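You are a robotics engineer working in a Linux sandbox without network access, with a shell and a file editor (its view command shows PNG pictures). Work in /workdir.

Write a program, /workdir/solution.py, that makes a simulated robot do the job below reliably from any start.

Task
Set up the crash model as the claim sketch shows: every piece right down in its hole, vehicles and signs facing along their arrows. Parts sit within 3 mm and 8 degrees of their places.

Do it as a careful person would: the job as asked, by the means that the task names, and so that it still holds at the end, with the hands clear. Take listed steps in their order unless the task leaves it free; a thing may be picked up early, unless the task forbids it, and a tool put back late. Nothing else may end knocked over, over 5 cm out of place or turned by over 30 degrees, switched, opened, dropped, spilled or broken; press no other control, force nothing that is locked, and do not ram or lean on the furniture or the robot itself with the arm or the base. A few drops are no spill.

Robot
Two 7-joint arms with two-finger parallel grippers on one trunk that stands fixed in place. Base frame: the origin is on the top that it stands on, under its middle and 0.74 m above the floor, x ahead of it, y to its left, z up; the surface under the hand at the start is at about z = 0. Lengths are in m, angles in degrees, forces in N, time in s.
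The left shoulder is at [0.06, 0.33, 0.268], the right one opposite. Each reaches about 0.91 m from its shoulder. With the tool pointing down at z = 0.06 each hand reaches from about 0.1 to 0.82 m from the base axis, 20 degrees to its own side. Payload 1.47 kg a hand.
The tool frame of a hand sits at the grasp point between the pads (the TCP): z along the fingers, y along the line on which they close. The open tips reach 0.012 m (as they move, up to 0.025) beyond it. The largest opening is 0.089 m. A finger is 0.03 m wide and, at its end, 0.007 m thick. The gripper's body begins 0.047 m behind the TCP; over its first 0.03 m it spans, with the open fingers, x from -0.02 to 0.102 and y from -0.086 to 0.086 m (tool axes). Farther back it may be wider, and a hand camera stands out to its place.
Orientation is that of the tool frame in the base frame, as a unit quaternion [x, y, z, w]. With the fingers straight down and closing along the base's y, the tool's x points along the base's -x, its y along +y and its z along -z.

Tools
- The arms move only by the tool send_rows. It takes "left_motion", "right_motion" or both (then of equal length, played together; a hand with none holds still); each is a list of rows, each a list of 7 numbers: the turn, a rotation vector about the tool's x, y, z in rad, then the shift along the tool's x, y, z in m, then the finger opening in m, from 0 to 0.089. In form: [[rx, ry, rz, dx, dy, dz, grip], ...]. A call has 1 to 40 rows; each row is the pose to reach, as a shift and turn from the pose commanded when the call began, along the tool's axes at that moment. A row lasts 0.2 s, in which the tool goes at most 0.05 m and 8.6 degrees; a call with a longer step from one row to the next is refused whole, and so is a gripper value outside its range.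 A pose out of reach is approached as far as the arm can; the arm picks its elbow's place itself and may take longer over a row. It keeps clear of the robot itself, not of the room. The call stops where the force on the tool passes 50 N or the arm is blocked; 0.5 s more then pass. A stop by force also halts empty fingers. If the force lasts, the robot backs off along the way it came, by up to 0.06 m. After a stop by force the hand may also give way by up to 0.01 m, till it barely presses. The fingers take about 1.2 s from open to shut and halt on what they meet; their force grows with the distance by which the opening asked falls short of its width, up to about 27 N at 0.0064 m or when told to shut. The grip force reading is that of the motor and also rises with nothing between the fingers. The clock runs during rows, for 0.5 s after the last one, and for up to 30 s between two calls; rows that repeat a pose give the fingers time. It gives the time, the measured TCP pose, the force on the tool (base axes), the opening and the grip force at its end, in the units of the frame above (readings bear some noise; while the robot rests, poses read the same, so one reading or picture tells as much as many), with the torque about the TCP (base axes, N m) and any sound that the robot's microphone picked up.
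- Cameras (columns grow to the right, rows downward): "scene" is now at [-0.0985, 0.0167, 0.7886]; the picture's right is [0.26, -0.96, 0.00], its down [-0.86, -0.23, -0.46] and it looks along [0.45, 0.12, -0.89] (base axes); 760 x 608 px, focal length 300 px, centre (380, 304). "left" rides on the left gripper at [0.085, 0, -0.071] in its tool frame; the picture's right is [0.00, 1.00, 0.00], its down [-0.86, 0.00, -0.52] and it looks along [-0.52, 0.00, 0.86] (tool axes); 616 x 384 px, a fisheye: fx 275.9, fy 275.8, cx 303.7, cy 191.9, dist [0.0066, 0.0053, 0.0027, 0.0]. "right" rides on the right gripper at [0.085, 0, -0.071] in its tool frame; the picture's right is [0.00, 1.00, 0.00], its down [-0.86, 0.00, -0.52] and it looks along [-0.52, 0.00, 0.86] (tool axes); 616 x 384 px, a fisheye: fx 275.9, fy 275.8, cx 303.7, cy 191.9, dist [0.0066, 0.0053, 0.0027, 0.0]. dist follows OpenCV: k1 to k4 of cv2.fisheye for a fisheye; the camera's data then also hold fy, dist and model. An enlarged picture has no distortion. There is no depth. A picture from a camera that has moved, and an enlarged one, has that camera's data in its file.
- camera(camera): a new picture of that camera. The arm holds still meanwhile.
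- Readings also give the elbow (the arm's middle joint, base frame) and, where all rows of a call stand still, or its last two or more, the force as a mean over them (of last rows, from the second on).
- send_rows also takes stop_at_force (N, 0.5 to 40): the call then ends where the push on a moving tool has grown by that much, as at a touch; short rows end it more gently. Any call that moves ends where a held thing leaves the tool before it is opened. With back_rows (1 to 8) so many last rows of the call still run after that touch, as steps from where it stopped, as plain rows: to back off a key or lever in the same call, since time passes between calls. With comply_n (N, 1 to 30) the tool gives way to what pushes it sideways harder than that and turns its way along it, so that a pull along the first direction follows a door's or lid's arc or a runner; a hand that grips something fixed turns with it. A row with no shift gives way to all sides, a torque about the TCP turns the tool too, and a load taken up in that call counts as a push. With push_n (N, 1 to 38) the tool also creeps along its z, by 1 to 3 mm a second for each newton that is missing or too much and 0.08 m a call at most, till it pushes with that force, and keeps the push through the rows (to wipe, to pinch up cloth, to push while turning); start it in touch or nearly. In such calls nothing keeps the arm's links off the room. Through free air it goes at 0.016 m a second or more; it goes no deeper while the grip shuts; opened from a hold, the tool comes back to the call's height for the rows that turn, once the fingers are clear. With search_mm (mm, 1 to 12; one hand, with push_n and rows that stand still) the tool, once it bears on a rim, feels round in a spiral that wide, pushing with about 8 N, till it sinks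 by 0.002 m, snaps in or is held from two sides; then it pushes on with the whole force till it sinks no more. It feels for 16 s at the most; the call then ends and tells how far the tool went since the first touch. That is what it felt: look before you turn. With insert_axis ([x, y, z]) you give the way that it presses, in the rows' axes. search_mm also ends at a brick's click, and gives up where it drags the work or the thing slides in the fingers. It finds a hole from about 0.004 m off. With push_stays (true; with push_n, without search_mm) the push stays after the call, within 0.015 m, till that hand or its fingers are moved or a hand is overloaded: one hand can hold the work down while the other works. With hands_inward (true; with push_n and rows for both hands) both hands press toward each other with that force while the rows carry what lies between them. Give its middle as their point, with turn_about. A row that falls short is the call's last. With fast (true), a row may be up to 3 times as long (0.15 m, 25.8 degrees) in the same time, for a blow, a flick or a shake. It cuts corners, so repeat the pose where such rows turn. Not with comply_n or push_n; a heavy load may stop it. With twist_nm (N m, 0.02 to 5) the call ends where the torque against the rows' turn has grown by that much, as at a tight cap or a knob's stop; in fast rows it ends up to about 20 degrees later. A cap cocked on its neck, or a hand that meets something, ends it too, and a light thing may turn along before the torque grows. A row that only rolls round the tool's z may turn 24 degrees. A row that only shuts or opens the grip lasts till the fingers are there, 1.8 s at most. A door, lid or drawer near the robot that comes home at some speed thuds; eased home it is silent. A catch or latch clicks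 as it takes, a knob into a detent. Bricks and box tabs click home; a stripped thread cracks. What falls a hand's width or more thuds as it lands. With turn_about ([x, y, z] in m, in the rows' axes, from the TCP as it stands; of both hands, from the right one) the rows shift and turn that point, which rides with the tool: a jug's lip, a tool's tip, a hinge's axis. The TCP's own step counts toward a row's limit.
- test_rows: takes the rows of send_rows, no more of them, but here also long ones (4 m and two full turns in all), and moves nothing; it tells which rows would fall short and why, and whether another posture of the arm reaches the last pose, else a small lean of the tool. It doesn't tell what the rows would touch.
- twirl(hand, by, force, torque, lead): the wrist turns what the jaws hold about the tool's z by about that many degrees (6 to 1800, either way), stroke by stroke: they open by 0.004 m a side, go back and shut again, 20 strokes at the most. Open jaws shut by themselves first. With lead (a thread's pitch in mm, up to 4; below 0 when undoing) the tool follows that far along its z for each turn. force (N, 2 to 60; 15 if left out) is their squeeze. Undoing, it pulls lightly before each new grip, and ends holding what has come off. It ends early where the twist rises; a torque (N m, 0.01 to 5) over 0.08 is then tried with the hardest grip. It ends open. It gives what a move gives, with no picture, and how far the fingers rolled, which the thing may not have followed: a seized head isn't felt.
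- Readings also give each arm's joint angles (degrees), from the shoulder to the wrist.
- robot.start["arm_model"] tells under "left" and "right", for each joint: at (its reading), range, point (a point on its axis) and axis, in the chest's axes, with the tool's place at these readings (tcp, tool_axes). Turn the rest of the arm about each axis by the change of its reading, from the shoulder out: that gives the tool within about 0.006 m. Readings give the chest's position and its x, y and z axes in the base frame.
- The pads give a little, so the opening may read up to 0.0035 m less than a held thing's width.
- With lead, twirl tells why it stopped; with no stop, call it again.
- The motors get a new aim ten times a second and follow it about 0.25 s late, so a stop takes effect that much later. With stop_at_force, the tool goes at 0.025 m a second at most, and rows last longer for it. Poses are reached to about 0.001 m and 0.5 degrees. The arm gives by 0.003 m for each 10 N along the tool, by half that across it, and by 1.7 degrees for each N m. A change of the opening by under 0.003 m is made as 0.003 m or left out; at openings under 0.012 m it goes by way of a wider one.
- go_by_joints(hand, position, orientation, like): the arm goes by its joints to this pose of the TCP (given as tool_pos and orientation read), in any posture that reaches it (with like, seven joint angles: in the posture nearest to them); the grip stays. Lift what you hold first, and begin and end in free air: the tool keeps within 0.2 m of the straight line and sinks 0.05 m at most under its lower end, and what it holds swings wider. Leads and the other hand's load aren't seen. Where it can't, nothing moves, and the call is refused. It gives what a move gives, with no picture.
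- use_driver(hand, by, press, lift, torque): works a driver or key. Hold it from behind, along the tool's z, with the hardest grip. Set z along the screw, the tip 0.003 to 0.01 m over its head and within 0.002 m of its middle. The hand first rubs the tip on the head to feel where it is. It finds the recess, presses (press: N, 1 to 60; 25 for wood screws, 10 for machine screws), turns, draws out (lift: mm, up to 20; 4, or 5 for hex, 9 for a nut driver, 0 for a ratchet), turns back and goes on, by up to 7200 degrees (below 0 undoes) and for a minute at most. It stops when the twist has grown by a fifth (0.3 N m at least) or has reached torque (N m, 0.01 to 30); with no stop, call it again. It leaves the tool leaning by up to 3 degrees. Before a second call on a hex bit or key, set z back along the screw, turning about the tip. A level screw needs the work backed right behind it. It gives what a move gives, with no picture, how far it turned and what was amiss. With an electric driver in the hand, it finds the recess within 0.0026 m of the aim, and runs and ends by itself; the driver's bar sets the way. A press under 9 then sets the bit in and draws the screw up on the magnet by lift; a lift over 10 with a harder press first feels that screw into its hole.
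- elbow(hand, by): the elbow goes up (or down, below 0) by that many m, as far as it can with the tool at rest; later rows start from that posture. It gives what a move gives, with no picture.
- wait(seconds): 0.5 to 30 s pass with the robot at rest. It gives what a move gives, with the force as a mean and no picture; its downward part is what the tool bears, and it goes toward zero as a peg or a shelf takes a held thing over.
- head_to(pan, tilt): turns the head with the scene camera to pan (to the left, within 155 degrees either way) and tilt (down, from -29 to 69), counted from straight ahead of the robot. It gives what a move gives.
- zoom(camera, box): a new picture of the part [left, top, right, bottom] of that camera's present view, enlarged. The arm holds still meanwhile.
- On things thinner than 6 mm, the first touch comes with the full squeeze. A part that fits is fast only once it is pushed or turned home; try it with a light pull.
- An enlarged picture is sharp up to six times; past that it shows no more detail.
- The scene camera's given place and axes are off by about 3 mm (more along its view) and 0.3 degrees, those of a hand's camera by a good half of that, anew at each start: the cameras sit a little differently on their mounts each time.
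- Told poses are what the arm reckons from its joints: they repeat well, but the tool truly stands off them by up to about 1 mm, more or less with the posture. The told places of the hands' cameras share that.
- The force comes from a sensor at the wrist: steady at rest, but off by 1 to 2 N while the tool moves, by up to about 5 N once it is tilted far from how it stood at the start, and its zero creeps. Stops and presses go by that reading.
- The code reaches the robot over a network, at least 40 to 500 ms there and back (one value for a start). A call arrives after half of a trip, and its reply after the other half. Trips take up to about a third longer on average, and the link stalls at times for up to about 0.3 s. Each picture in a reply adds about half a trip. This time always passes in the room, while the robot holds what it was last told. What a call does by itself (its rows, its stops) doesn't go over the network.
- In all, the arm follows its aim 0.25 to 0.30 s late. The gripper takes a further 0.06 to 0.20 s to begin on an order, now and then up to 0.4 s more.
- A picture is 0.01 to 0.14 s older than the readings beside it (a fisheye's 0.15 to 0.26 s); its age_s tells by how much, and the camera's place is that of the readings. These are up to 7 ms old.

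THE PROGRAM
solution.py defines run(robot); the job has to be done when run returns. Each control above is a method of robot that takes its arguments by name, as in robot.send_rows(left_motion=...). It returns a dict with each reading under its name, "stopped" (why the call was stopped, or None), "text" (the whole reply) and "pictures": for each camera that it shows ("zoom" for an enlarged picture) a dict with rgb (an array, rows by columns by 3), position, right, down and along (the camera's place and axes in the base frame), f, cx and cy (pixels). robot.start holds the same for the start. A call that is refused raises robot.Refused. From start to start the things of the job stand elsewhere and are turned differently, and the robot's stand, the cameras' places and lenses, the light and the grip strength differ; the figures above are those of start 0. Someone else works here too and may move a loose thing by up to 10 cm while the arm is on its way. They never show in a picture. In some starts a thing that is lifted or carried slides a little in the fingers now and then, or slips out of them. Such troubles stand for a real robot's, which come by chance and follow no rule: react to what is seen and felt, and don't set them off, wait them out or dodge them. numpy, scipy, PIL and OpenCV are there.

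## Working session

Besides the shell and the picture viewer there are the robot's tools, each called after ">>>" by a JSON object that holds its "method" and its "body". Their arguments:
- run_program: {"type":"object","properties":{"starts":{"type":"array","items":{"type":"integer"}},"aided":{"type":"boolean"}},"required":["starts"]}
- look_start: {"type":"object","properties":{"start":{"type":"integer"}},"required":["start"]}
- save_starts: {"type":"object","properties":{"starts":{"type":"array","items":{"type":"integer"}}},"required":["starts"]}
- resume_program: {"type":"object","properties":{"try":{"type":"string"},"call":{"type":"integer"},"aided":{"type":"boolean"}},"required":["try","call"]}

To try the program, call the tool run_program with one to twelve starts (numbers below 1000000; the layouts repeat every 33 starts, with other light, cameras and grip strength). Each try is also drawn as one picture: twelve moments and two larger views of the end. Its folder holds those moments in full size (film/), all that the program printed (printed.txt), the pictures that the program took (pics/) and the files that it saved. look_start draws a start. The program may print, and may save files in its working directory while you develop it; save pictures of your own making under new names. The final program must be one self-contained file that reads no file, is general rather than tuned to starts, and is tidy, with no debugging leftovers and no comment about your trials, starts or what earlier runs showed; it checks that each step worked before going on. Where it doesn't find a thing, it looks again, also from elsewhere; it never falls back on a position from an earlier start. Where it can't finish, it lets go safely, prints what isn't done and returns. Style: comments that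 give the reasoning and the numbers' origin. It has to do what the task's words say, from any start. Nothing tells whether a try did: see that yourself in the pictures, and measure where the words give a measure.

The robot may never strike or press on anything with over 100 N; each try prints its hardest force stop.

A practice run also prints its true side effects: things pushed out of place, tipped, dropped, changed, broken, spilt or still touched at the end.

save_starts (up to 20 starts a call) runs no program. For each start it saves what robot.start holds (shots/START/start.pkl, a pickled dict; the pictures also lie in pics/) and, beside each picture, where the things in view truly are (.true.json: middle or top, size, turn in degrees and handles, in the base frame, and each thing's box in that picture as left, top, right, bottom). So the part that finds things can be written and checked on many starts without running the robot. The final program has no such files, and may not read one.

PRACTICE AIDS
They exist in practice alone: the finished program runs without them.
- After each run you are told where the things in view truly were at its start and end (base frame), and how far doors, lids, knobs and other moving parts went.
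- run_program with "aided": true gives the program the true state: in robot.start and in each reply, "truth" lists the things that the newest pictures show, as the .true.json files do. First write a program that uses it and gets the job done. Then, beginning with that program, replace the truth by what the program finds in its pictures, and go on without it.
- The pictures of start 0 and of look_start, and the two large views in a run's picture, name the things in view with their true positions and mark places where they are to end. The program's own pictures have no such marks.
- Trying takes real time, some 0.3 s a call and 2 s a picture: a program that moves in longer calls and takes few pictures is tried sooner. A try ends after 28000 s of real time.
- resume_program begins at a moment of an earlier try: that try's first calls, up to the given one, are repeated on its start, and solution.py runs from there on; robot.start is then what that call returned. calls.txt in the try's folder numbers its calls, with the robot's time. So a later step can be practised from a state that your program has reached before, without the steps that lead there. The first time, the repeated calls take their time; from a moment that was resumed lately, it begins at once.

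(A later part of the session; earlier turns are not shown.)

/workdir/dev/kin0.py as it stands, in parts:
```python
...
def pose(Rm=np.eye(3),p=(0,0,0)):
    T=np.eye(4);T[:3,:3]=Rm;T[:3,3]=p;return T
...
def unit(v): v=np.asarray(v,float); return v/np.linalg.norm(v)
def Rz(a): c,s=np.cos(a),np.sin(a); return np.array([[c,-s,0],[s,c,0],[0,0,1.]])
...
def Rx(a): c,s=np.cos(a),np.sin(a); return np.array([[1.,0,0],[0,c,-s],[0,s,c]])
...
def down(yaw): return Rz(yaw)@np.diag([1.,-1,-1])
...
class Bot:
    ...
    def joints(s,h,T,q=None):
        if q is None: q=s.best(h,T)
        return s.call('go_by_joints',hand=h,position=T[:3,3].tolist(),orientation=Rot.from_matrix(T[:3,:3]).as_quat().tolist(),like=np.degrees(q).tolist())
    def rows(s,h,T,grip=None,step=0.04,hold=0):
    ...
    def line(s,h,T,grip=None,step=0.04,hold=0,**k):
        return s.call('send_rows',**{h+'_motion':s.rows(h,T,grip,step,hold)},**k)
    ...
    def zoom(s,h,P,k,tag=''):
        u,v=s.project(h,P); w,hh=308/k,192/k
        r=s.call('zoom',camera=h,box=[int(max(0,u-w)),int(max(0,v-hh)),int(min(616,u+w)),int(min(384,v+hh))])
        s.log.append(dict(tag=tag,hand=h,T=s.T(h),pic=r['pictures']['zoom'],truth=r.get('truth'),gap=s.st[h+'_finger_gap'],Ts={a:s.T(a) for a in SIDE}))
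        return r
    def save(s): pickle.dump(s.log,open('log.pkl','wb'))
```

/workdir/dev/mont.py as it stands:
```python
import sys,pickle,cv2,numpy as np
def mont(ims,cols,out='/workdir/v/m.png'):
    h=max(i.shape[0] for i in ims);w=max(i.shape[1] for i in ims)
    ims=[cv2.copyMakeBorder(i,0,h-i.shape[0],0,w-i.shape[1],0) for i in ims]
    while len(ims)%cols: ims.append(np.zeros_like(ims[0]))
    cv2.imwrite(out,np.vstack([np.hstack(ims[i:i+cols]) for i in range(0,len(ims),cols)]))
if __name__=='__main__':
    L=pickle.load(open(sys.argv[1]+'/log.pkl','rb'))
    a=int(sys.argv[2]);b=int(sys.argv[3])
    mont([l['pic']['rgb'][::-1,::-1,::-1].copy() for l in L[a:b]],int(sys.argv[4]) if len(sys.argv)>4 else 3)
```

View /workdir/v/m.png

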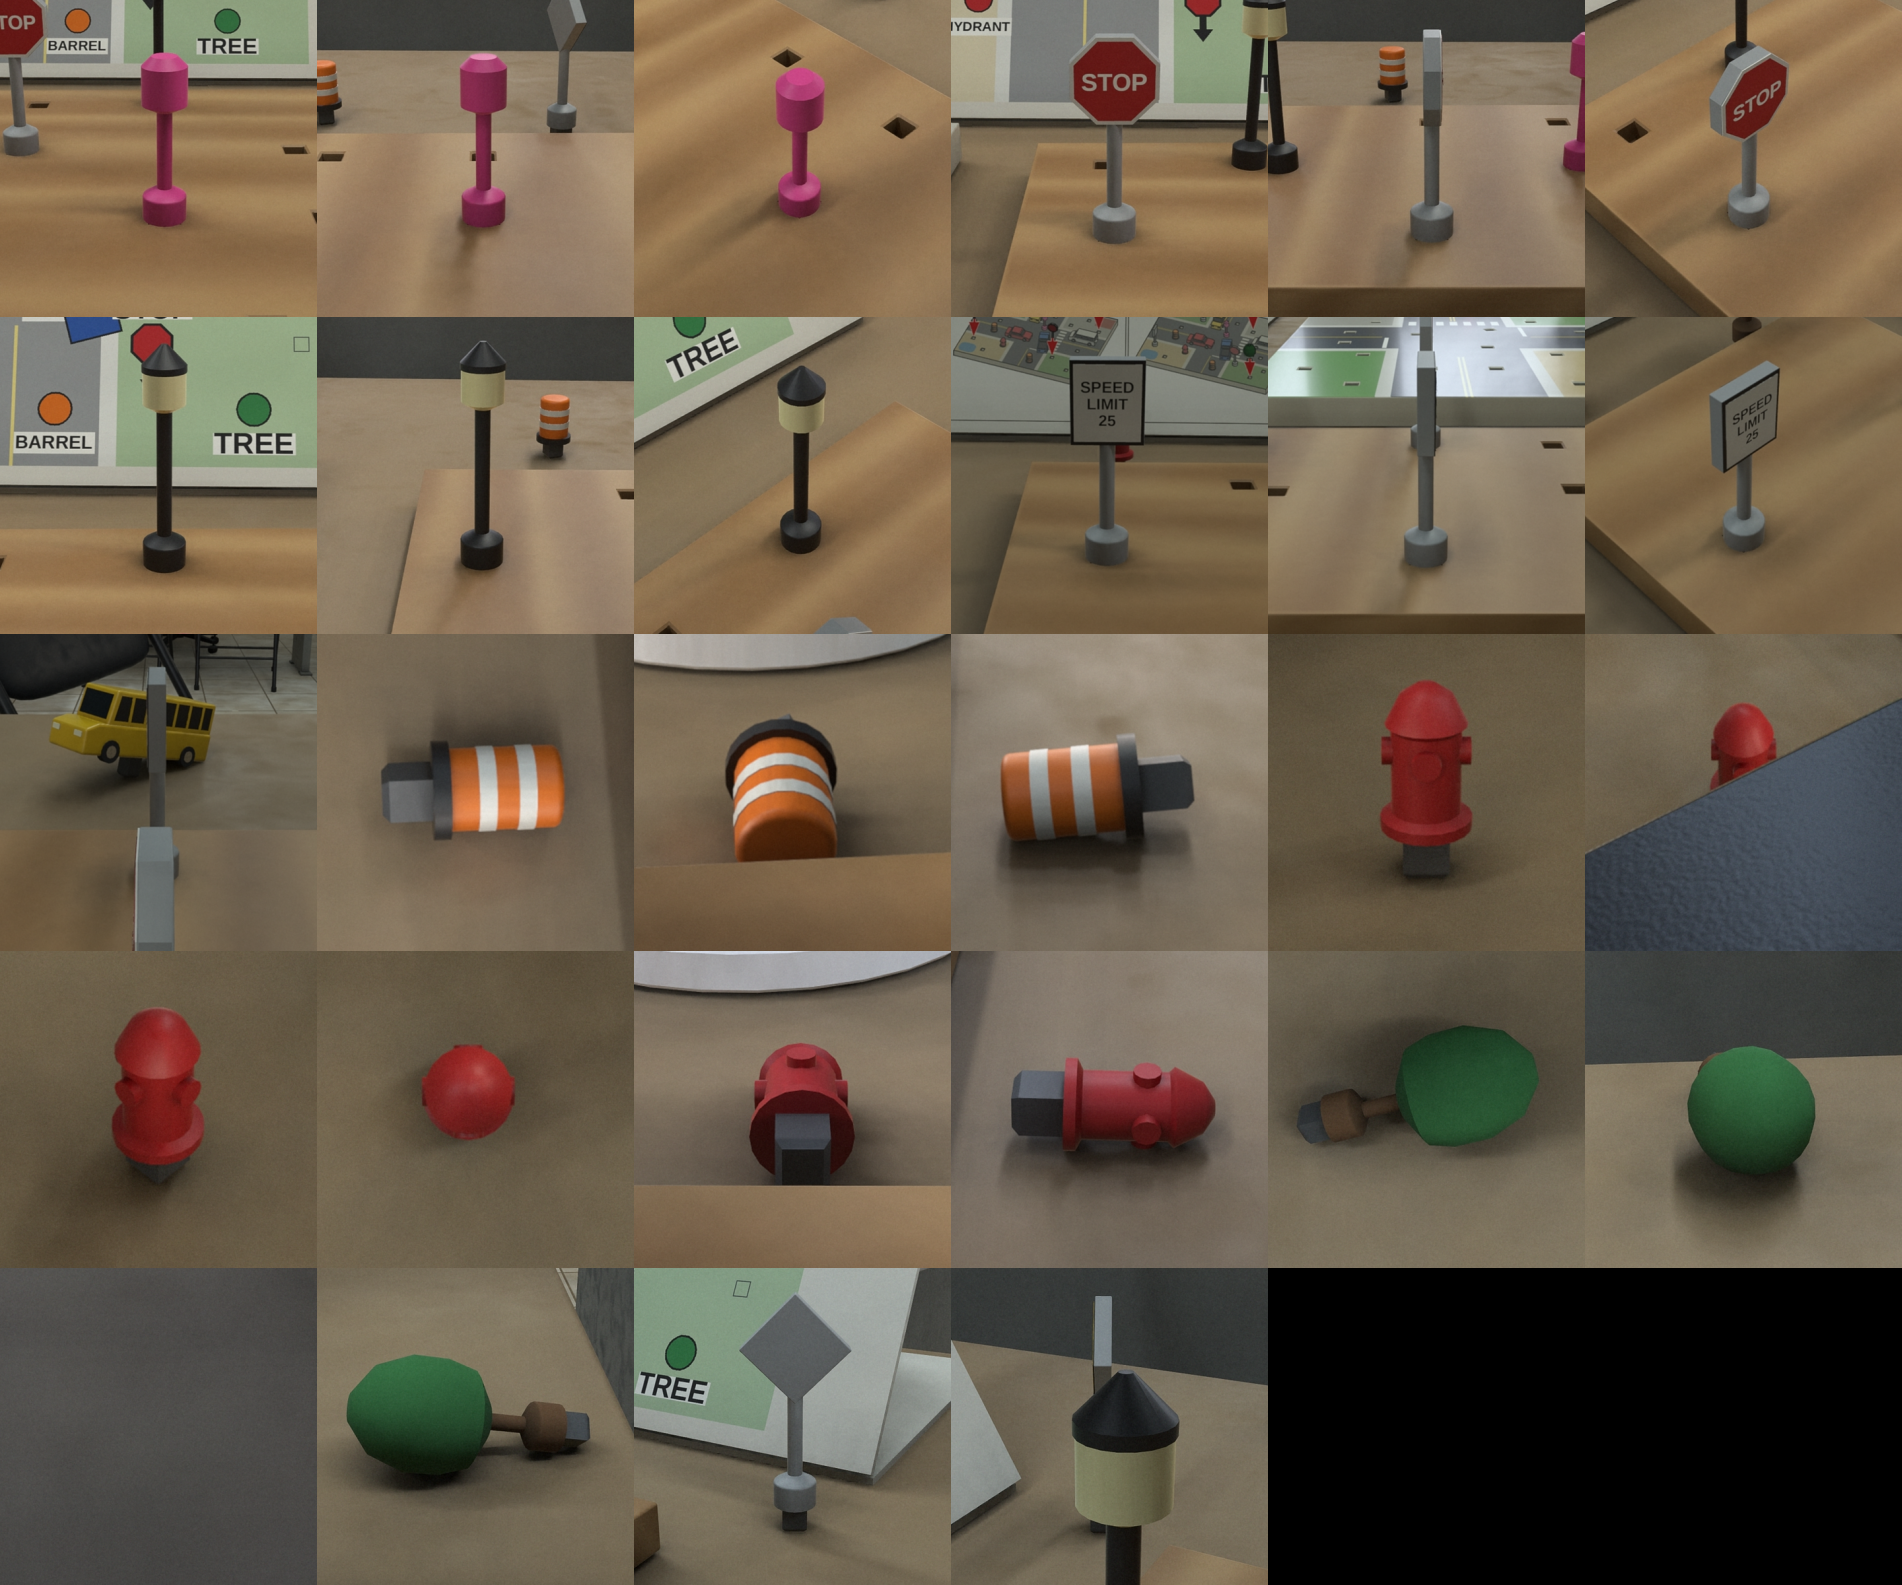

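View /workdir/v/m2.png

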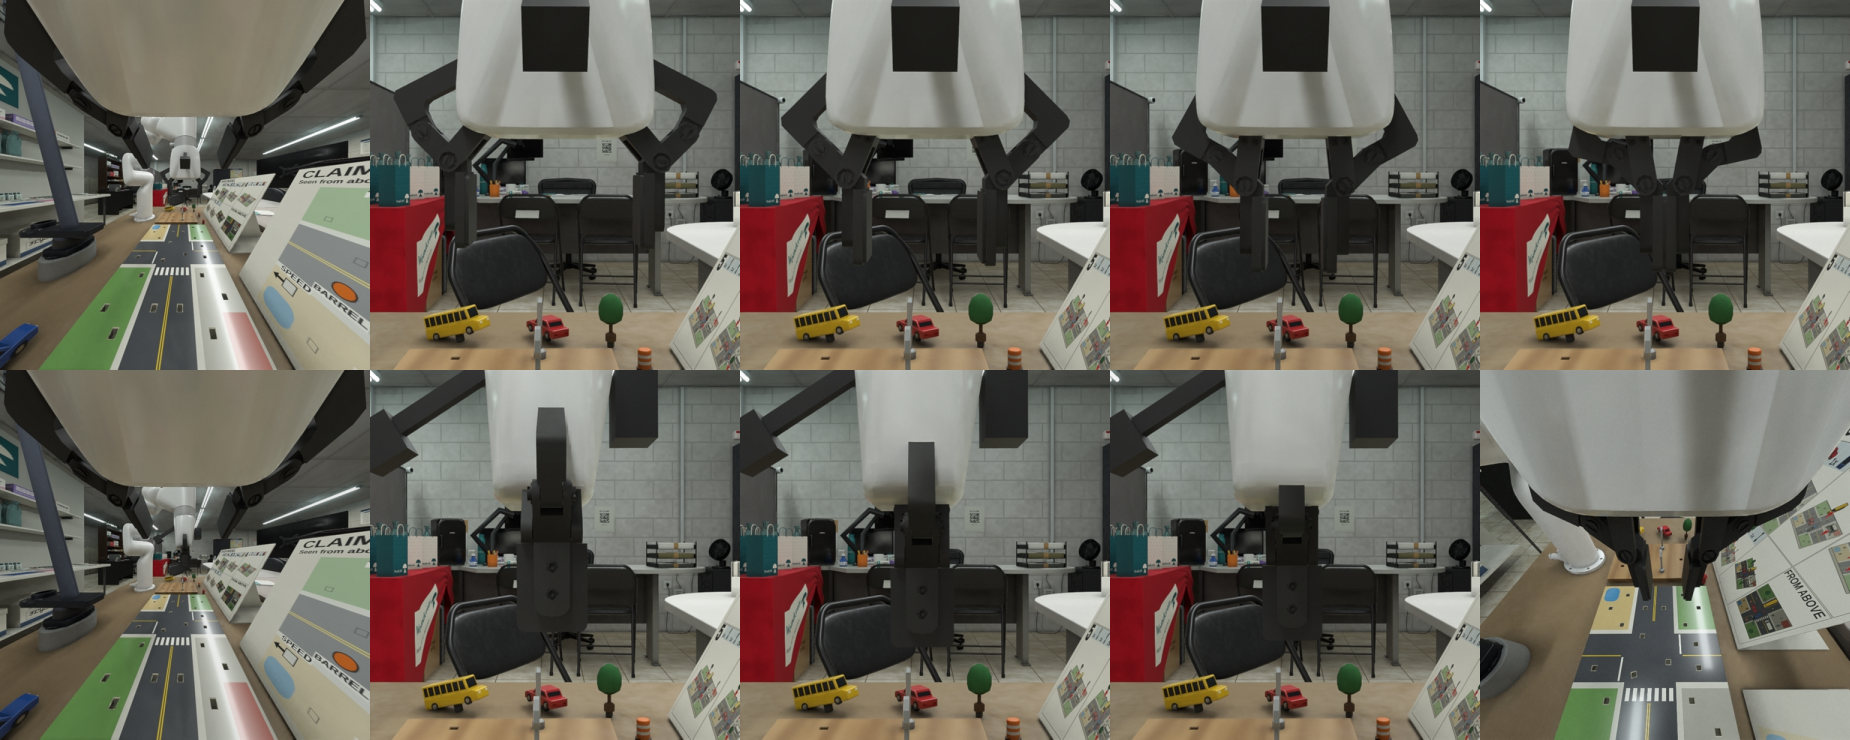

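```bash
cd /workdir; cat > dev/metric.py <<'EOF'
import numpy as np, cv2
def proj(p,P):
    d=np.asarray(P)-p['position']; z=d@p['along']
    return np.stack([p['cx']+p['f']*(d@p['right'])/z,p['cy']+p['f']*(d@p['down'])/z],-1)
def plane(p,o,ex,ey,xr,yr,s,grid=10,bright=1.0):
    """xr, yr in mm; ey is up in the picture"""
    xs=np.arange(xr[0]*s,xr[1]*s)/s; ys=np.arange(yr[1]*s,yr[0]*s,-1)/s
    P=np.asarray(o)+xs[None,:,None]*1e-3*np.asarray(ex)+ys[:,None,None]*1e-3*np.asarray(ey)
    uv=proj(p,P).astype(np.float32)-0.5
    im=cv2.remap(p['rgb'][:,:,::-1].copy(),uv[...,0],uv[...,1],cv2.INTER_CUBIC)
    im=(255*(im/255.)**(1/bright)).astype(np.uint8)
    if grid:
        ov=im.copy()
        for x in range(int(np.ceil(xr[0]/grid))*grid,int(xr[1])+1,grid):
            u=int(round((x-xr[0])*s)); cv2.line(ov,(u,0),(u,im.shape[0]),(255,255,0),1); cv2.putText(im,str(x),(u+2,11),0,0.38,(0,0,255),1);cv2.putText(ov,str(x),(u+2,11),0,0.38,(0,0,255),1)
        for y in range(int(np.ceil(yr[0]/grid))*grid,int(yr[1])+1,grid):
            v=int(round((yr[1]-y)*s)); cv2.line(ov,(0,v),(im.shape[1],v),(255,255,0),1); cv2.putText(im,str(y),(1,v-2),0,0.38,(0,0,255),1);cv2.putText(ov,str(y),(1,v-2),0,0.38,(0,0,255),1)
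        im=cv2.addWeighted(im,0.7,ov,0.3,0)
    return im
EOF
cat > /tmp/r.py <<'EOF'
import sys; sys.path.insert(0,'/workdir/dev')
from kin0 import *
from mont import mont
from metric import *
L=pickle.load(open(f'/workdir/runs/007_start2/log.pkl','rb'))
ims=[]
for i in (1,3,5,9):
    T=L[i]['Ts']['left']; ims.append(plane(L[i]['pic'],T[:3,3],T[:3,1],-T[:3,2],(-10,95),(-35,110),3.4,bright=1.8))
for i in (14,):
    T=L[i]['Ts']['left']; ims.append(plane(L[i]['pic'],T[:3,3],T[:3,0],-T[:3,2],(-60,100),(-35,110),3.4,bright=1.8))
i=11;T=L[i]['Ts']['left']; ims.append(plane(L[i]['pic'],T[:3,3],T[:3,0],-T[:3,2],(-100,140),(-35,200),2.1,20,bright=1.5))
cv2.imwrite('/workdir/v/m.png',np.vstack([np.hstack(ims[:4]),cv2.copyMakeBorder(np.hstack([x[:490] for x in ims[4:]]),0,0,0,sum(x.shape[1] for x in ims[:4])-sum(x.shape[1] for x in ims[4:]),0)]))
EOF
python3 /tmp/r.py
```

```text
(no output)
```

View /workdir/v/m.png

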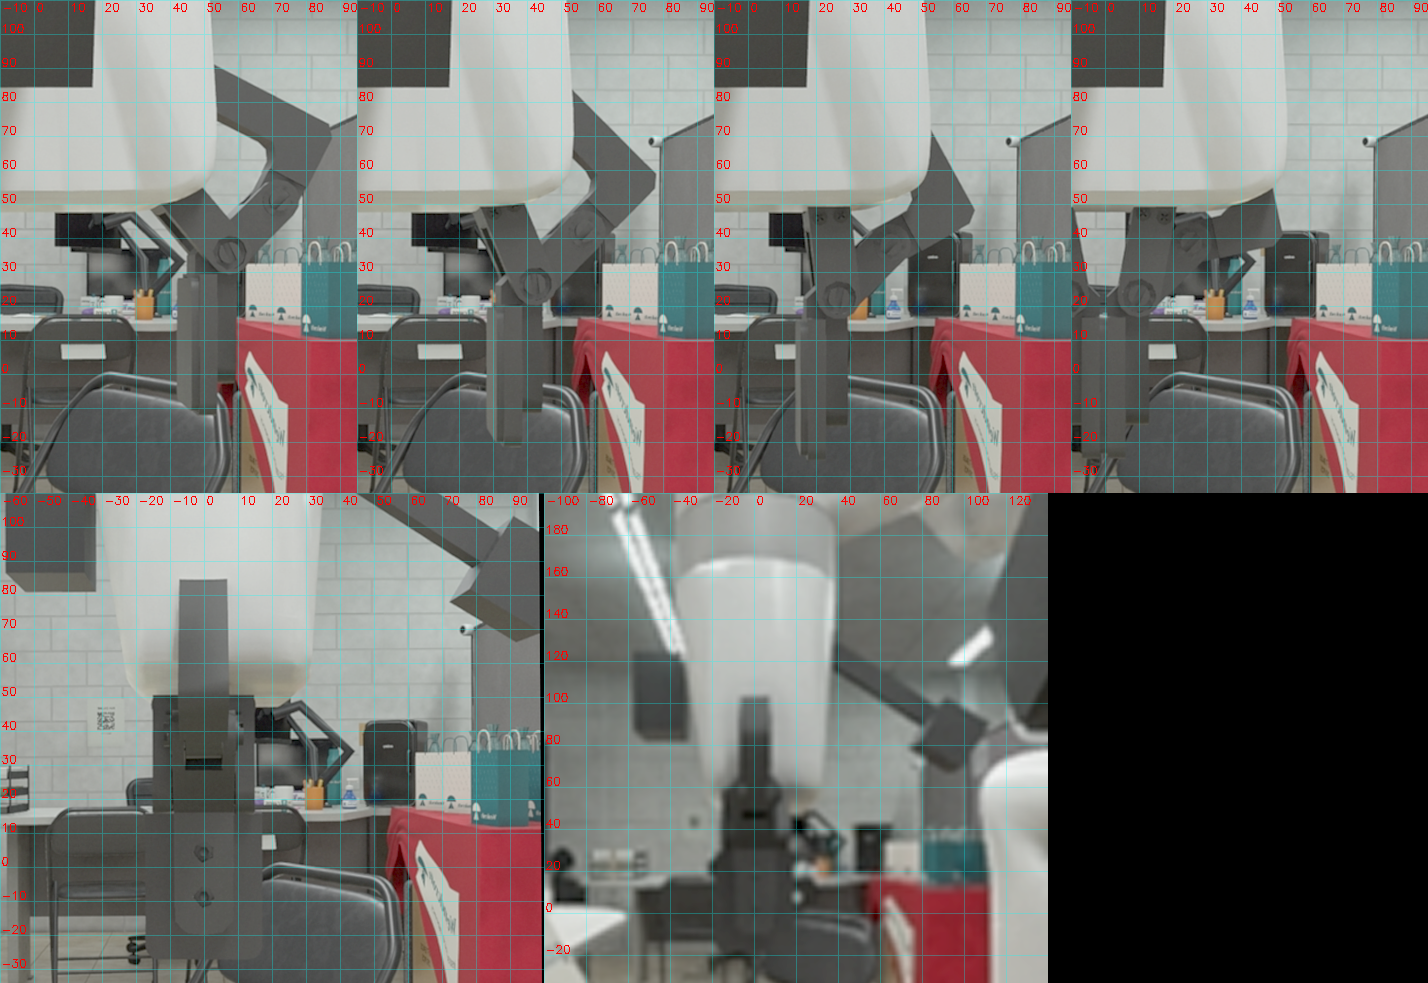

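```bash
cd /workdir; cat > /tmp/r.py <<'EOF'
import sys; sys.path.insert(0,'/workdir/dev')
from kin0 import *
from mont import mont
from metric import *
def g(s): return pickle.load(open(f'/workdir/runs/007_start{s}/log.pkl','rb'))
ims=[]
for l,sg in ((g(4)[0],-1),(g(13)[0],-1),(g(13)[6],-1),(g(3)[3],-1)):
    t=l['thing']; Rm=Rz(np.radians(t['yaw'])); c=np.array(t['centre'])
    best=None
    for sg in (1,-1):
        M=Rm@Rx(np.radians(sg*t['tilt']))
        o=c+M[:,1]*0.0135*np.sign(M[2,1])-M[:,2]*(t['size'][2]/2-0.009)
        im=plane(l['pic'],o,M[:,0],M[:,2],(-48,48),(-12,37),9.5,5,bright=1.5)
        sc=np.abs(im[-60:,430:480].astype(float).mean((0,1))-im[-60:,430:480].mean()).sum()
        if best is None or sc<best[0]: best=(sc,im,sg)
    print(best[2]); ims.append(best[1])
mont(ims,2)
EOF
python3 /tmp/r.py
```

```text
1
1
1
1
```

View /workdir/v/m.png

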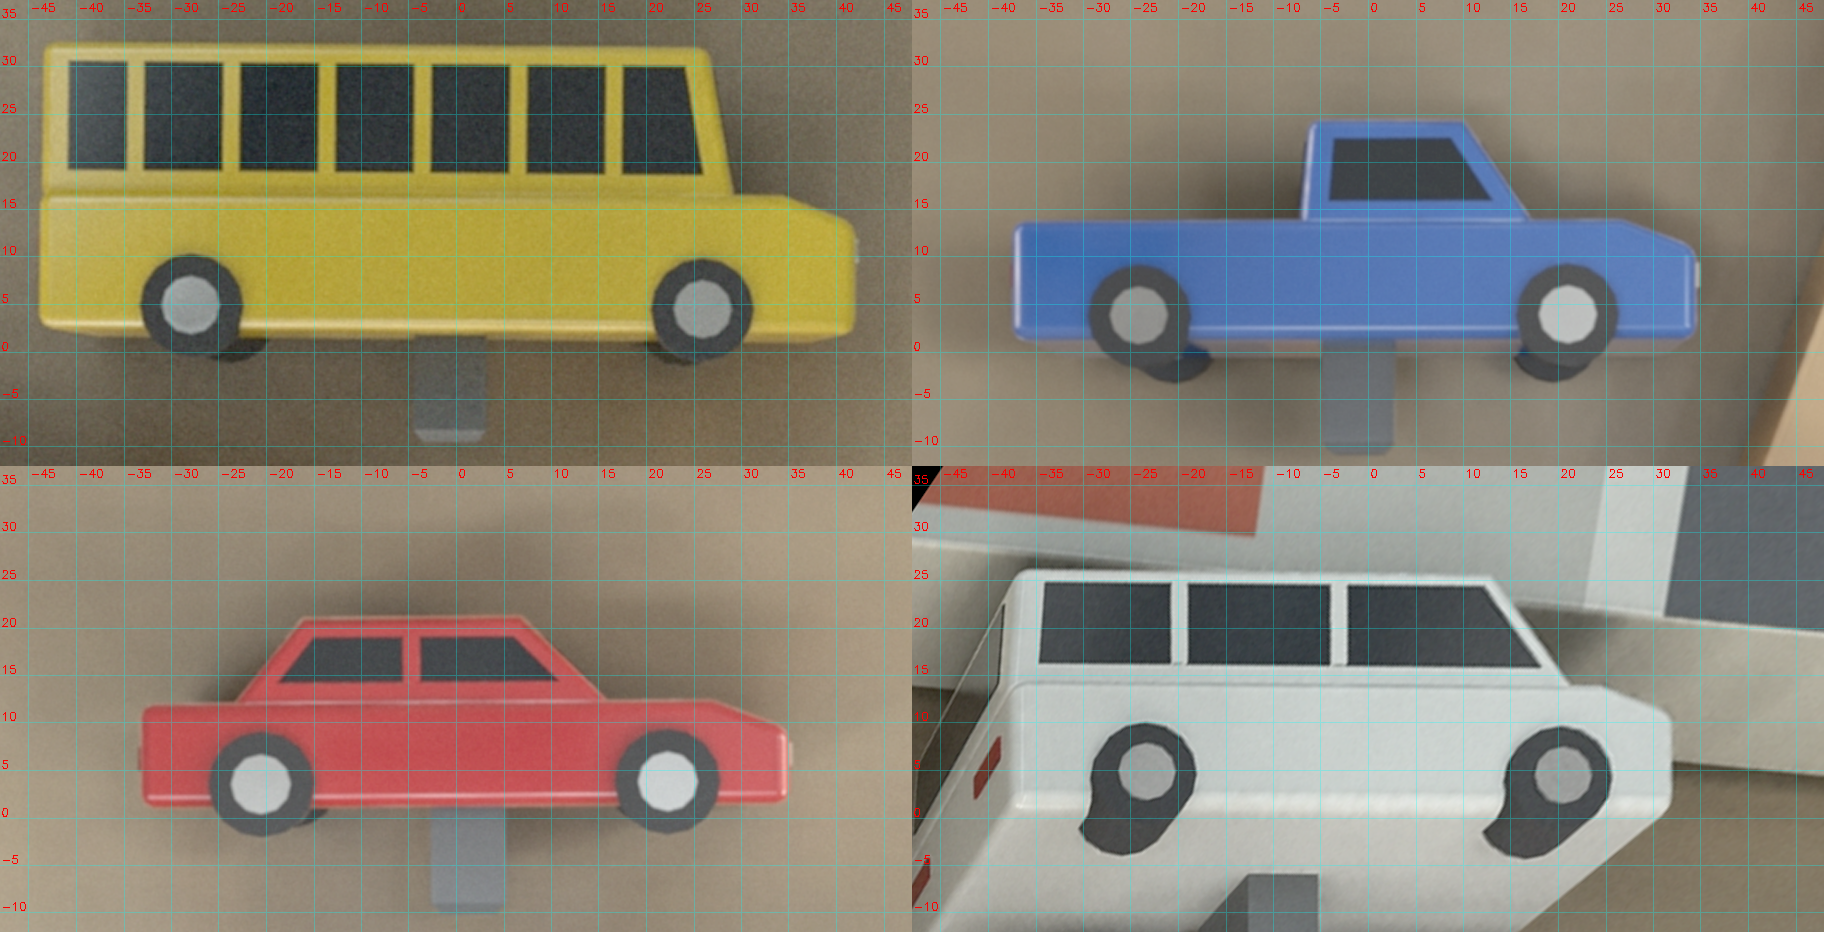

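```bash
cd /workdir; cat > /tmp/r.py <<'EOF'
import sys,json; sys.path.insert(0,'/workdir/dev')
from kin0 import *
from mont import mont
from metric import *
def g(s): return pickle.load(open(f'/workdir/runs/007_start{s}/log.pkl','rb'))
p={k:np.array(v) for k,v in json.load(open('/workdir/runs/004_start0/pics/008_zoom.json')).items()}; p['rgb']=cv2.imread('/workdir/runs/004_start0/pics/008_zoom.png')[:,:,::-1]
# homography from the four top corners
src=np.float32([[194.5,112],[657,210.5],[594,543],[70.5,413.5]]); s=4
dst=np.float32([[0,0],[360,0],[360,270],[0,270]])*s+20
im=cv2.warpPerspective(p['rgb'][:,:,::-1].copy(),cv2.getPerspectiveTransform(src,dst),(360*s+40,270*s+40),flags=cv2.INTER_CUBIC)
ov=im.copy()
for x in range(-180,181,20): cv2.line(ov,((x+180)*s+20,0),((x+180)*s+20,2000),(255,255,0)); cv2.putText(im,str(x),((x+180)*s+22,12),0,0.4,(0,0,255));cv2.putText(ov,str(x),((x+180)*s+22,12),0,0.4,(0,0,255))
for y in range(-120,121,20): cv2.line(ov,(0,(135-y)*s+20),(2000,(135-y)*s+20),(255,255,0)); cv2.putText(im,str(y),(0,(135-y)*s+18),0,0.4,(0,0,255));cv2.putText(ov,str(y),(0,(135-y)*s+18),0,0.4,(0,0,255))
cv2.imwrite('/workdir/v/m.png',cv2.addWeighted(im,0.75,ov,0.25,0))
ims=[]
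def side(l,zr,sc,w):
    t=l['thing']; c=np.array(t['centre']); p=l['pic']; d=c-p['position']; ex=unit(np.cross(d,[0,0,1]))
    return plane(p,c-[0,0,t['size'][2]/2-0.009],ex,[0,0,1],(-w,w),zr,sc,5,1.4)
A=g(1); B=g(27)
for l in (A[0],A[3],A[4],A[6],A[9],B[6]): ims.append(side(l,(-12,75),8,20))
cv2.imwrite('/workdir/v/m2.png',np.hstack(ims))
EOF
python3 /tmp/r.py
```

```text
(no output)
```

View /workdir/v/m.png

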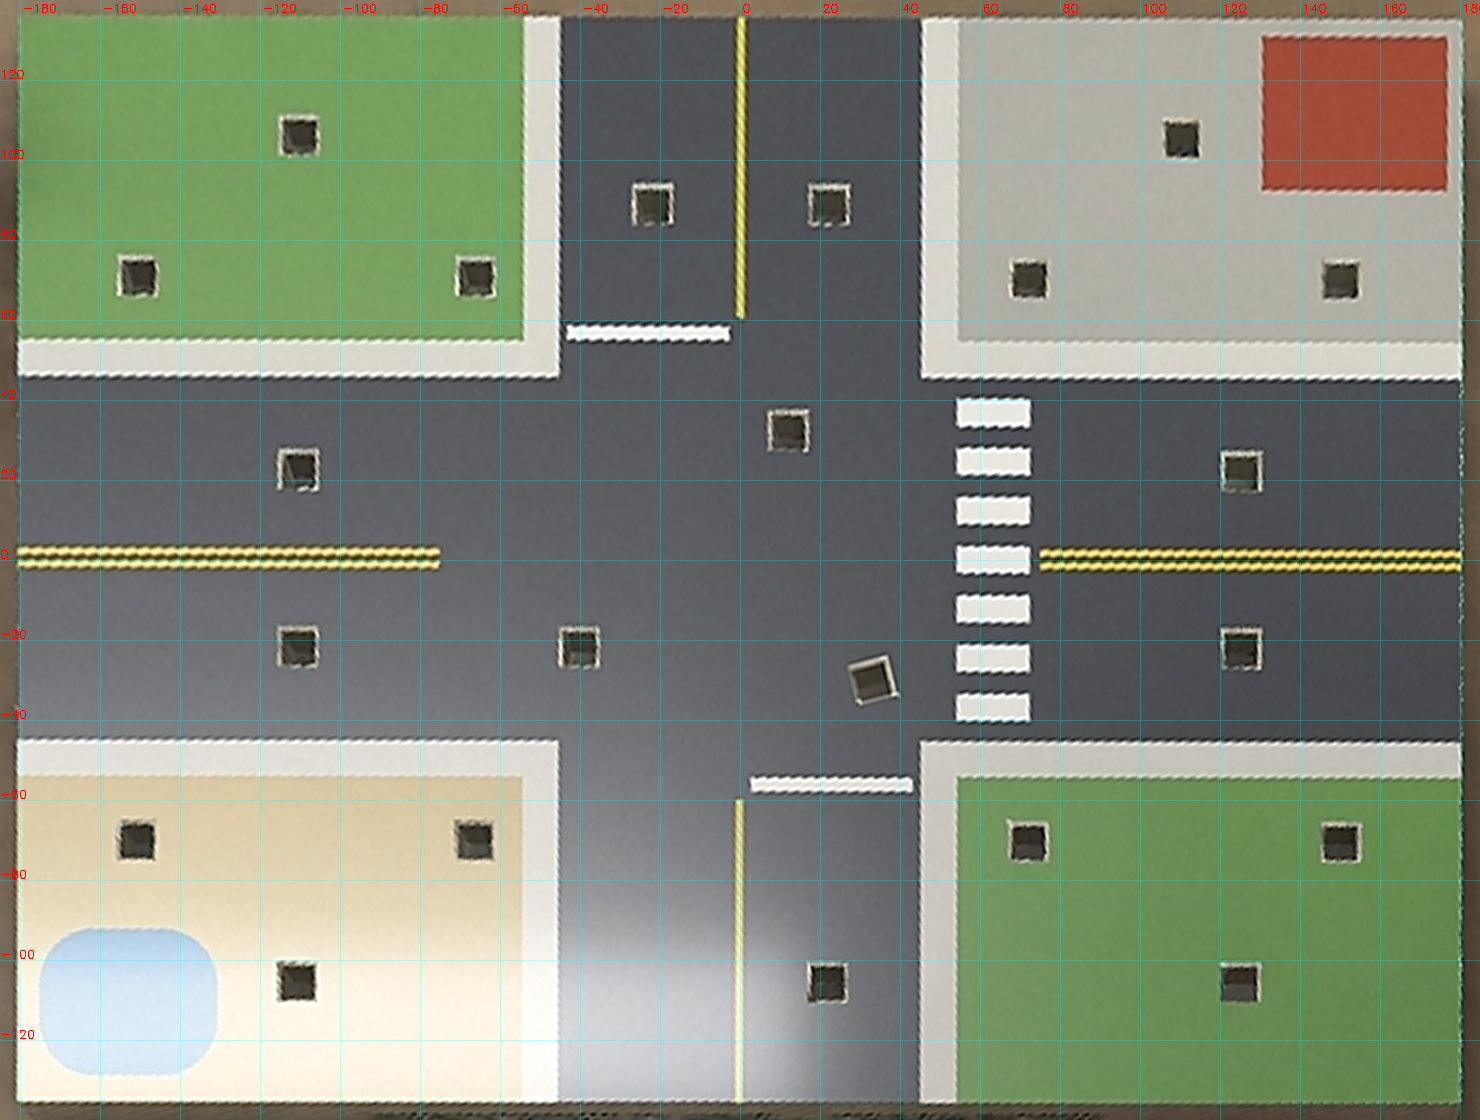

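View /workdir/v/m2.png

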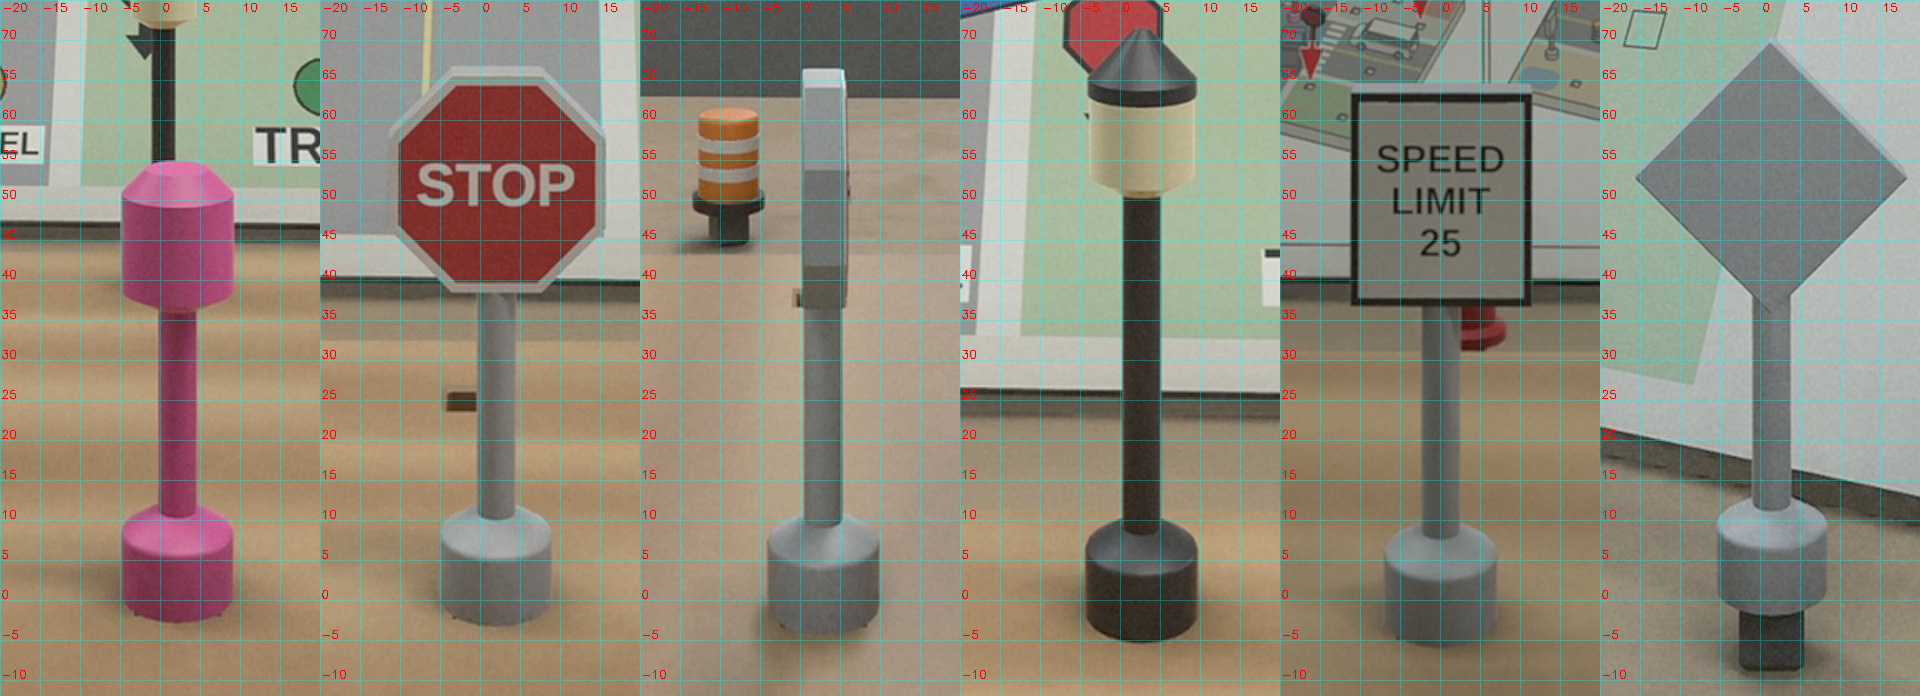

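```bash
cd /workdir; cat > dev/e4.py <<'EOF'
def tip(g): return 0.012+np.sqrt(0.055**2-(0.035465-(0.0889-g)/2)**2)-0.04204
def run(robot):
    b=Bot(robot); things=robot.start['truth']; F=open('log.txt','w'); h='right'
    def say(*a): print(*a,file=F,flush=True)
    def rep(tag,r):
        say('%-22s t=%.1f'%(tag,r['time_s']),np.array(r[h+'_tool_pos'])*1000,'F',r[h+'_contact_force'],'M',r[h+'_wrist_torque'],'gap',r[h+'_finger_gap'],r[h+'_grip_force'],'|',r['stopped'],'|',{k:v for k,v in r.items() if k not in robot.start and k not in('stopped',)})
    def get(n): return min([t for t in things if n in t['name']],key=lambda t:t['centre'][1])
    key=tuple(round(1000*x) for x in get('pickup')['centre'][:2])
    start={(224,-329):0,(59,-197):6,(447,-340):16,(167,-35):19}[key]
    b.joints('left',pose(down(0),[0.3,0.55,0.3]))
    name={0:'stop',6:'stop',16:'pickup',19:'marker'}[start]
    t=get(name); P=np.array(t['centre']); seat=P[2]-t['size'][2]/2+0.009
    w,zt={'stop':(0.005,0.042),'pickup':(0.028,0.005),'marker':(0.014,0.036)}[name]
    yaw=np.radians(t['yaw']); dz=zt+tip(w)
    G=pose(down(yaw),[P[0],P[1],seat+dz]); A=G.copy(); A[2,3]=0.16
    b.joints(h,A); rep('above',b.line(h,A,grip=w+0.016)); rep('down',b.line(h,G)); rep('fix',b.line(h,G))
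    rep('close',b.line(h,G,grip=0.0))
    U=G.copy(); U[2,3]+=0.004; rep('pull4',b.line(h,U,step=0.001)); rep('up',b.line(h,A))
    b.zoom(h,b.T(h)[:3,3]-[0,0,dz-0.012],3.0,'held')
    if name=='pickup': H=np.array([0.32,0.12-0.033,0.02]); hy=np.radians(15)
    else: H=np.array([0.28,0.048,0.02]); hy=np.radians(-90)
    A=pose(down(hy),H+[0,0,dz+0.08]); b.joints(h,A)
    if start==0: tests=[(0,0,0,0),(1,0,0,0),(-1,0,0,0),(0,1,0,0),(0,-1,0,0),(2,0,0,0),(-2,0,0,0),(0,2,0,0),(0,-2,0,0),(0,0,4,0),(0,0,8,0),(0,0,14,0)]
    elif start==6: tests=[(0,0,0,1),(2,0,0,1),(0,3,0,1),(-3,-2,0,1),(1,1,5,1),(1,1,10,1)]
    elif start==16: tests=[(0,0,0,0),(1,1,0,0),(0,0,0,2),(1.5,0,0,2),(0,-1.5,0,2),(3,0,0,1),(0,-3,0,1),(1,1,5,1)]
    else: tests=[(0,0,0,0),(1,1,0,2),(0,0,6,2),(0,0,12,2),(3,0,0,1),(0,-3,0,1),(1,1,6,1)]
    for dx,dy,da,mode in tests:
        say('--- test',dx,dy,da,mode,'seat z would be %.1f'%((H[2]+dz)*1000))
        A=pose(down(hy+np.radians(da)),H+[dx/1000,dy/1000,dz+0.013]); b.line(h,A); rep('hover',b.line(h,A))
        D=A.copy(); D[2,3]-=0.016
        if mode==0: rep('touch',b.line(h,D,step=0.002,stop_at_force=5))
        if mode==1:
            rep('search',b.line(h,A,push_n=10,search_mm=4,hold=2))
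        if mode==2: rep('push',b.line(h,A,push_n=8,comply_n=1,hold=10))
        U=b.T(h); U[2,3]=A[2,3]; rep('back',b.line(h,U,step=0.005))
        b.zoom(h,b.T(h)[:3,3]-[0,0,dz-0.012],3.0,'after')
    b.save()
EOF
cat dev/kin0.py dev/e4.py > solution.py
```

```text
(no output)
```

>>> {"method": "run_program", "body": {"starts": [0,6,16,19], "aided": true}}

```text
start 0: the program ran to its end; ended at 85 s after 70 calls; force stops 0; side effects: cm stop is still touched; picture: runs/008_start0/film.png
truly, at the start (base frame, m): model pickup middle [0.224, -0.329, 0.018], turned -170.0 degrees; model car middle [0.082, 0.164, 0.016], turned -158.0 degrees; model bus middle [0.453, 0.381, 0.023], turned 13.0 degrees; model van middle [0.353, -0.333, 0.019], turned -89.0 degrees; model barrel middle [0.161, 0.576, 0.016], turned -118.0 degrees; model barrel middle [0.176, -0.159, 0.016], turned -60.0 degrees; impact marker middle [0.315, -0.2, 0.04], turned -90.0 degrees; stop sign middle [0.375, -0.143, 0.046], turned -90.0 degrees; stop sign middle [0.345, 0.361, 0.046], turned -97.0 degrees; speed limit sign middle [0.358, 0.471, 0.046], turned -97.0 degrees; school sign middle [0.484, -0.238, 0.039], turned -153.0 degrees; model street lamp middle [0.435, -0.198, 0.05], turned -90.0 degrees; model tree middle [0.431, -0.338, 0.035], turned -89.0 degrees; model tree middle [0.46, 0.336, 0.035], turned 63.0 degrees; model piece holder middle [0.34, -0.195, 0.009], turned -90.0 degrees; claim sketch middle [0.621, -0.105, 0.133], turned -90.0 degrees
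truly, at the end (base frame, m): model pickup middle [0.224, -0.329, 0.018], turned -170.0 degrees; model car middle [0.082, 0.164, 0.016], turned -158.0 degrees; model bus middle [0.453, 0.381, 0.023], turned 13.0 degrees; model van middle [0.353, -0.333, 0.019], turned -89.0 degrees; model barrel middle [0.161, 0.576, 0.016], turned -118.0 degrees; model barrel middle [0.176, -0.159, 0.016], turned -60.0 degrees; impact marker middle [0.315, -0.2, 0.04], turned -90.0 degrees; stop sign middle [0.279, 0.05, 0.062], turned -76.0 degrees; stop sign middle [0.345, 0.361, 0.046], turned -97.0 degrees; speed limit sign middle [0.358, 0.471, 0.046], turned -97.0 degrees; school sign middle [0.484, -0.238, 0.039], turned -153.0 degrees; model street lamp middle [0.435, -0.198, 0.05], turned -90.0 degrees; model tree middle [0.431, -0.338, 0.035], turned -89.0 degrees; model tree middle [0.46, 0.336, 0.035], turned 63.0 degrees; crossroads board middle [0.35, 0.12, 0.01], turned -90.0 degrees; model piece holder middle [0.34, -0.195, 0.009], turned -90.0 degrees

start 6: the program ran to its end; ended at 119 s after 40 calls; force stops 0; side effects: cm stop is still touched; picture: runs/008_start6/film.png
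truly, at the start (base frame, m): model pickup middle [0.059, -0.197, 0.018], turned 167.0 degrees; model car middle [0.392, 0.575, 0.016], turned 151.0 degrees; model bus middle [0.116, 0.524, 0.022], turned -1.0 degrees; model van middle [0.498, -0.119, 0.014], turned -60.0 degrees; model barrel middle [0.166, 0.401, 0.016], turned -115.0 degrees; model barrel middle [0.399, -0.316, 0.016], turned 127.0 degrees; model hydrant middle [0.488, 0.493, 0.018], turned -177.0 degrees; impact marker middle [0.315, -0.2, 0.04], turned -90.0 degrees; stop sign middle [0.375, -0.143, 0.046], turned -90.0 degrees; stop sign middle [0.359, 0.356, 0.046], turned -90.0 degrees; speed limit sign middle [0.36, 0.466, 0.046], turned -90.0 degrees; school sign middle [0.325, -0.341, 0.039], turned 143.0 degrees; model street lamp middle [0.435, -0.198, 0.05], turned -90.0 degrees; model tree middle [0.085, -0.087, 0.035], turned 48.0 degrees; model tree middle [0.215, 0.55, 0.035], turned 139.0 degrees; claim sketch middle [0.624, -0.105, 0.133], turned -90.0 degrees
truly, at the end (base frame, m): model pickup middle [0.059, -0.197, 0.018], turned 167.0 degrees; model car middle [0.392, 0.575, 0.016], turned 151.0 degrees; model bus middle [0.116, 0.524, 0.022], turned -1.0 degrees; model van middle [0.498, -0.119, 0.014], turned -60.0 degrees; model barrel middle [0.166, 0.401, 0.016], turned -115.0 degrees; model barrel middle [0.399, -0.316, 0.016], turned 127.0 degrees; model hydrant middle [0.488, 0.493, 0.018], turned -177.0 degrees; impact marker middle [0.315, -0.2, 0.04], turned -90.0 degrees; stop sign middle [0.285, 0.042, 0.066], turned -81.0 degrees; stop sign middle [0.359, 0.356, 0.046], turned -90.0 degrees; speed limit sign middle [0.36, 0.466, 0.046], turned -90.0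 degrees; school sign middle [0.325, -0.341, 0.039], turned 143.0 degrees; model street lamp middle [0.435, -0.198, 0.05], turned -90.0 degrees; model tree middle [0.085, -0.087, 0.035], turned 48.0 degrees; model tree middle [0.215, 0.55, 0.035], turned 139.0 degrees; crossroads board middle [0.35, 0.12, 0.01], turned -90.0 degrees

start 16: the program ran to its end; ended at 88 s after 50 calls; force stops 0; side effects: cm pickup is still touched; picture: runs/008_start16/film.png
truly, at the start (base frame, m): model pickup middle [0.447, -0.34, 0.018], turned -3.0 degrees; model car middle [0.115, 0.457, 0.016], turned -10.0 degrees; model bus middle [0.434, 0.544, 0.022], turned 54.0 degrees; model van middle [0.313, -0.363, 0.019], turned 19.0 degrees; model barrel middle [0.255, 0.337, 0.016], turned 129.0 degrees; model barrel middle [0.323, -0.083, 0.016], turned 83.0 degrees; model hydrant middle [0.5, 0.344, 0.018], turned 94.0 degrees; impact marker middle [0.315, -0.2, 0.04], turned -90.0 degrees; stop sign middle [0.375, -0.143, 0.046], turned -90.0 degrees; stop sign middle [0.375, 0.377, 0.046], turned -90.0 degrees; speed limit sign middle [0.375, 0.487, 0.046], turned -90.0 degrees; school sign middle [0.375, -0.253, 0.048], turned -90.0 degrees; model street lamp middle [0.435, -0.198, 0.05], turned -90.0 degrees; model tree middle [0.159, -0.054, 0.035], turned -76.0 degrees; model tree middle [0.194, 0.586, 0.035], turned -29.0 degrees; claim sketch middle [0.607, -0.143, 0.133], turned -88.0 degrees
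truly, at the end (base frame, m): model pickup middle [0.316, 0.085, 0.039], turned 19.0 degrees; model car middle [0.115, 0.457, 0.016], turned -10.0 degrees; model bus middle [0.434, 0.544, 0.022], turned 54.0 degrees; model van middle [0.313, -0.363, 0.019], turned 19.0 degrees; model barrel middle [0.255, 0.337, 0.016], turned 129.0 degrees; model barrel middle [0.323, -0.083, 0.016], turned 83.0 degrees; model hydrant middle [0.5, 0.344, 0.018], turned 94.0 degrees; impact marker middle [0.315, -0.2, 0.04], turned -90.0 degrees; stop sign middle [0.375, -0.143, 0.046], turned -90.0 degrees; stop sign middle [0.375, 0.377, 0.046], turned -90.0 degrees; speed limit sign middle [0.375, 0.487, 0.046], turned -90.0 degrees; school sign middle [0.375, -0.253, 0.048], turned -90.0 degrees; model street lamp middle [0.435, -0.198, 0.05], turned -90.0 degrees; model tree middle [0.159, -0.054, 0.035], turned -76.0 degrees; model tree middle [0.194, 0.586, 0.035], turned -29.0 degrees; crossroads board middle [0.349, 0.116, 0.01], turned -90.0 degrees

start 19: the program ran to its end; ended at 84 s after 45 calls; force stops 0; side effects: cm pin is still touched; picture: runs/008_start19/film.png
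truly, at the start (base frame, m): model pickup middle [0.167, -0.035, 0.018], turned 116.0 degrees; model car middle [0.104, 0.123, 0.016], turned 0.0 degrees; model bus middle [0.176, 0.359, 0.022], turned 102.0 degrees; model van middle [0.221, -0.329, 0.014], turned -179.0 degrees; model barrel middle [0.38, 0.334, 0.016], turned -91.0 degrees; model barrel middle [0.234, -0.094, 0.016], turned -32.0 degrees; model hydrant middle [0.204, 0.565, 0.018], turned 6.0 degrees; impact marker middle [0.315, -0.2, 0.04], turned -90.0 degrees; stop sign middle [0.375, -0.143, 0.046], turned -90.0 degrees; stop sign middle [0.375, 0.377, 0.046], turned -90.0 degrees; speed limit sign middle [0.375, 0.487, 0.046], turned -90.0 degrees; school sign middle [0.353, -0.348, 0.039], turned 140.0 degrees; model street lamp middle [0.435, -0.198, 0.05], turned -90.0 degrees; model tree middle [0.282, -0.384, 0.035], turned -65.0 degrees; model tree middle [0.447, 0.568, 0.035], turned 149.0 degrees; leaflet middle [0.609, 0.378, 0.133], turned -92.0 degrees
truly, at the end (base frame, m): model pickup middle [0.167, -0.035, 0.018], turned 116.0 degrees; model car middle [0.104, 0.123, 0.016], turned 0.0 degrees; model bus middle [0.176, 0.359, 0.022], turned 102.0 degrees; model van middle [0.221, -0.329, 0.014], turned -179.0 degrees; model barrel middle [0.38, 0.334, 0.016], turned -91.0 degrees; model barrel middle [0.234, -0.094, 0.016], turned -32.0 degrees; model hydrant middle [0.204, 0.565, 0.018], turned 6.0 degrees; impact marker middle [0.28, 0.051, 0.043], turned -89.0 degrees; stop sign middle [0.375, -0.143, 0.046], turned -90.0 degrees; stop sign middle [0.375, 0.377, 0.046], turned -90.0 degrees; speed limit sign middle [0.375, 0.487, 0.046], turned -90.0 degrees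; school sign middle [0.353, -0.348, 0.039], turned 140.0 degrees; model street lamp middle [0.435, -0.198, 0.05], turned -90.0 degrees; model tree middle [0.282, -0.384, 0.035], turned -65.0 degrees; model tree middle [0.447, 0.568, 0.035], turned 149.0 degrees; crossroads board middle [0.35, 0.12, 0.01], turned -90.0 degrees
```

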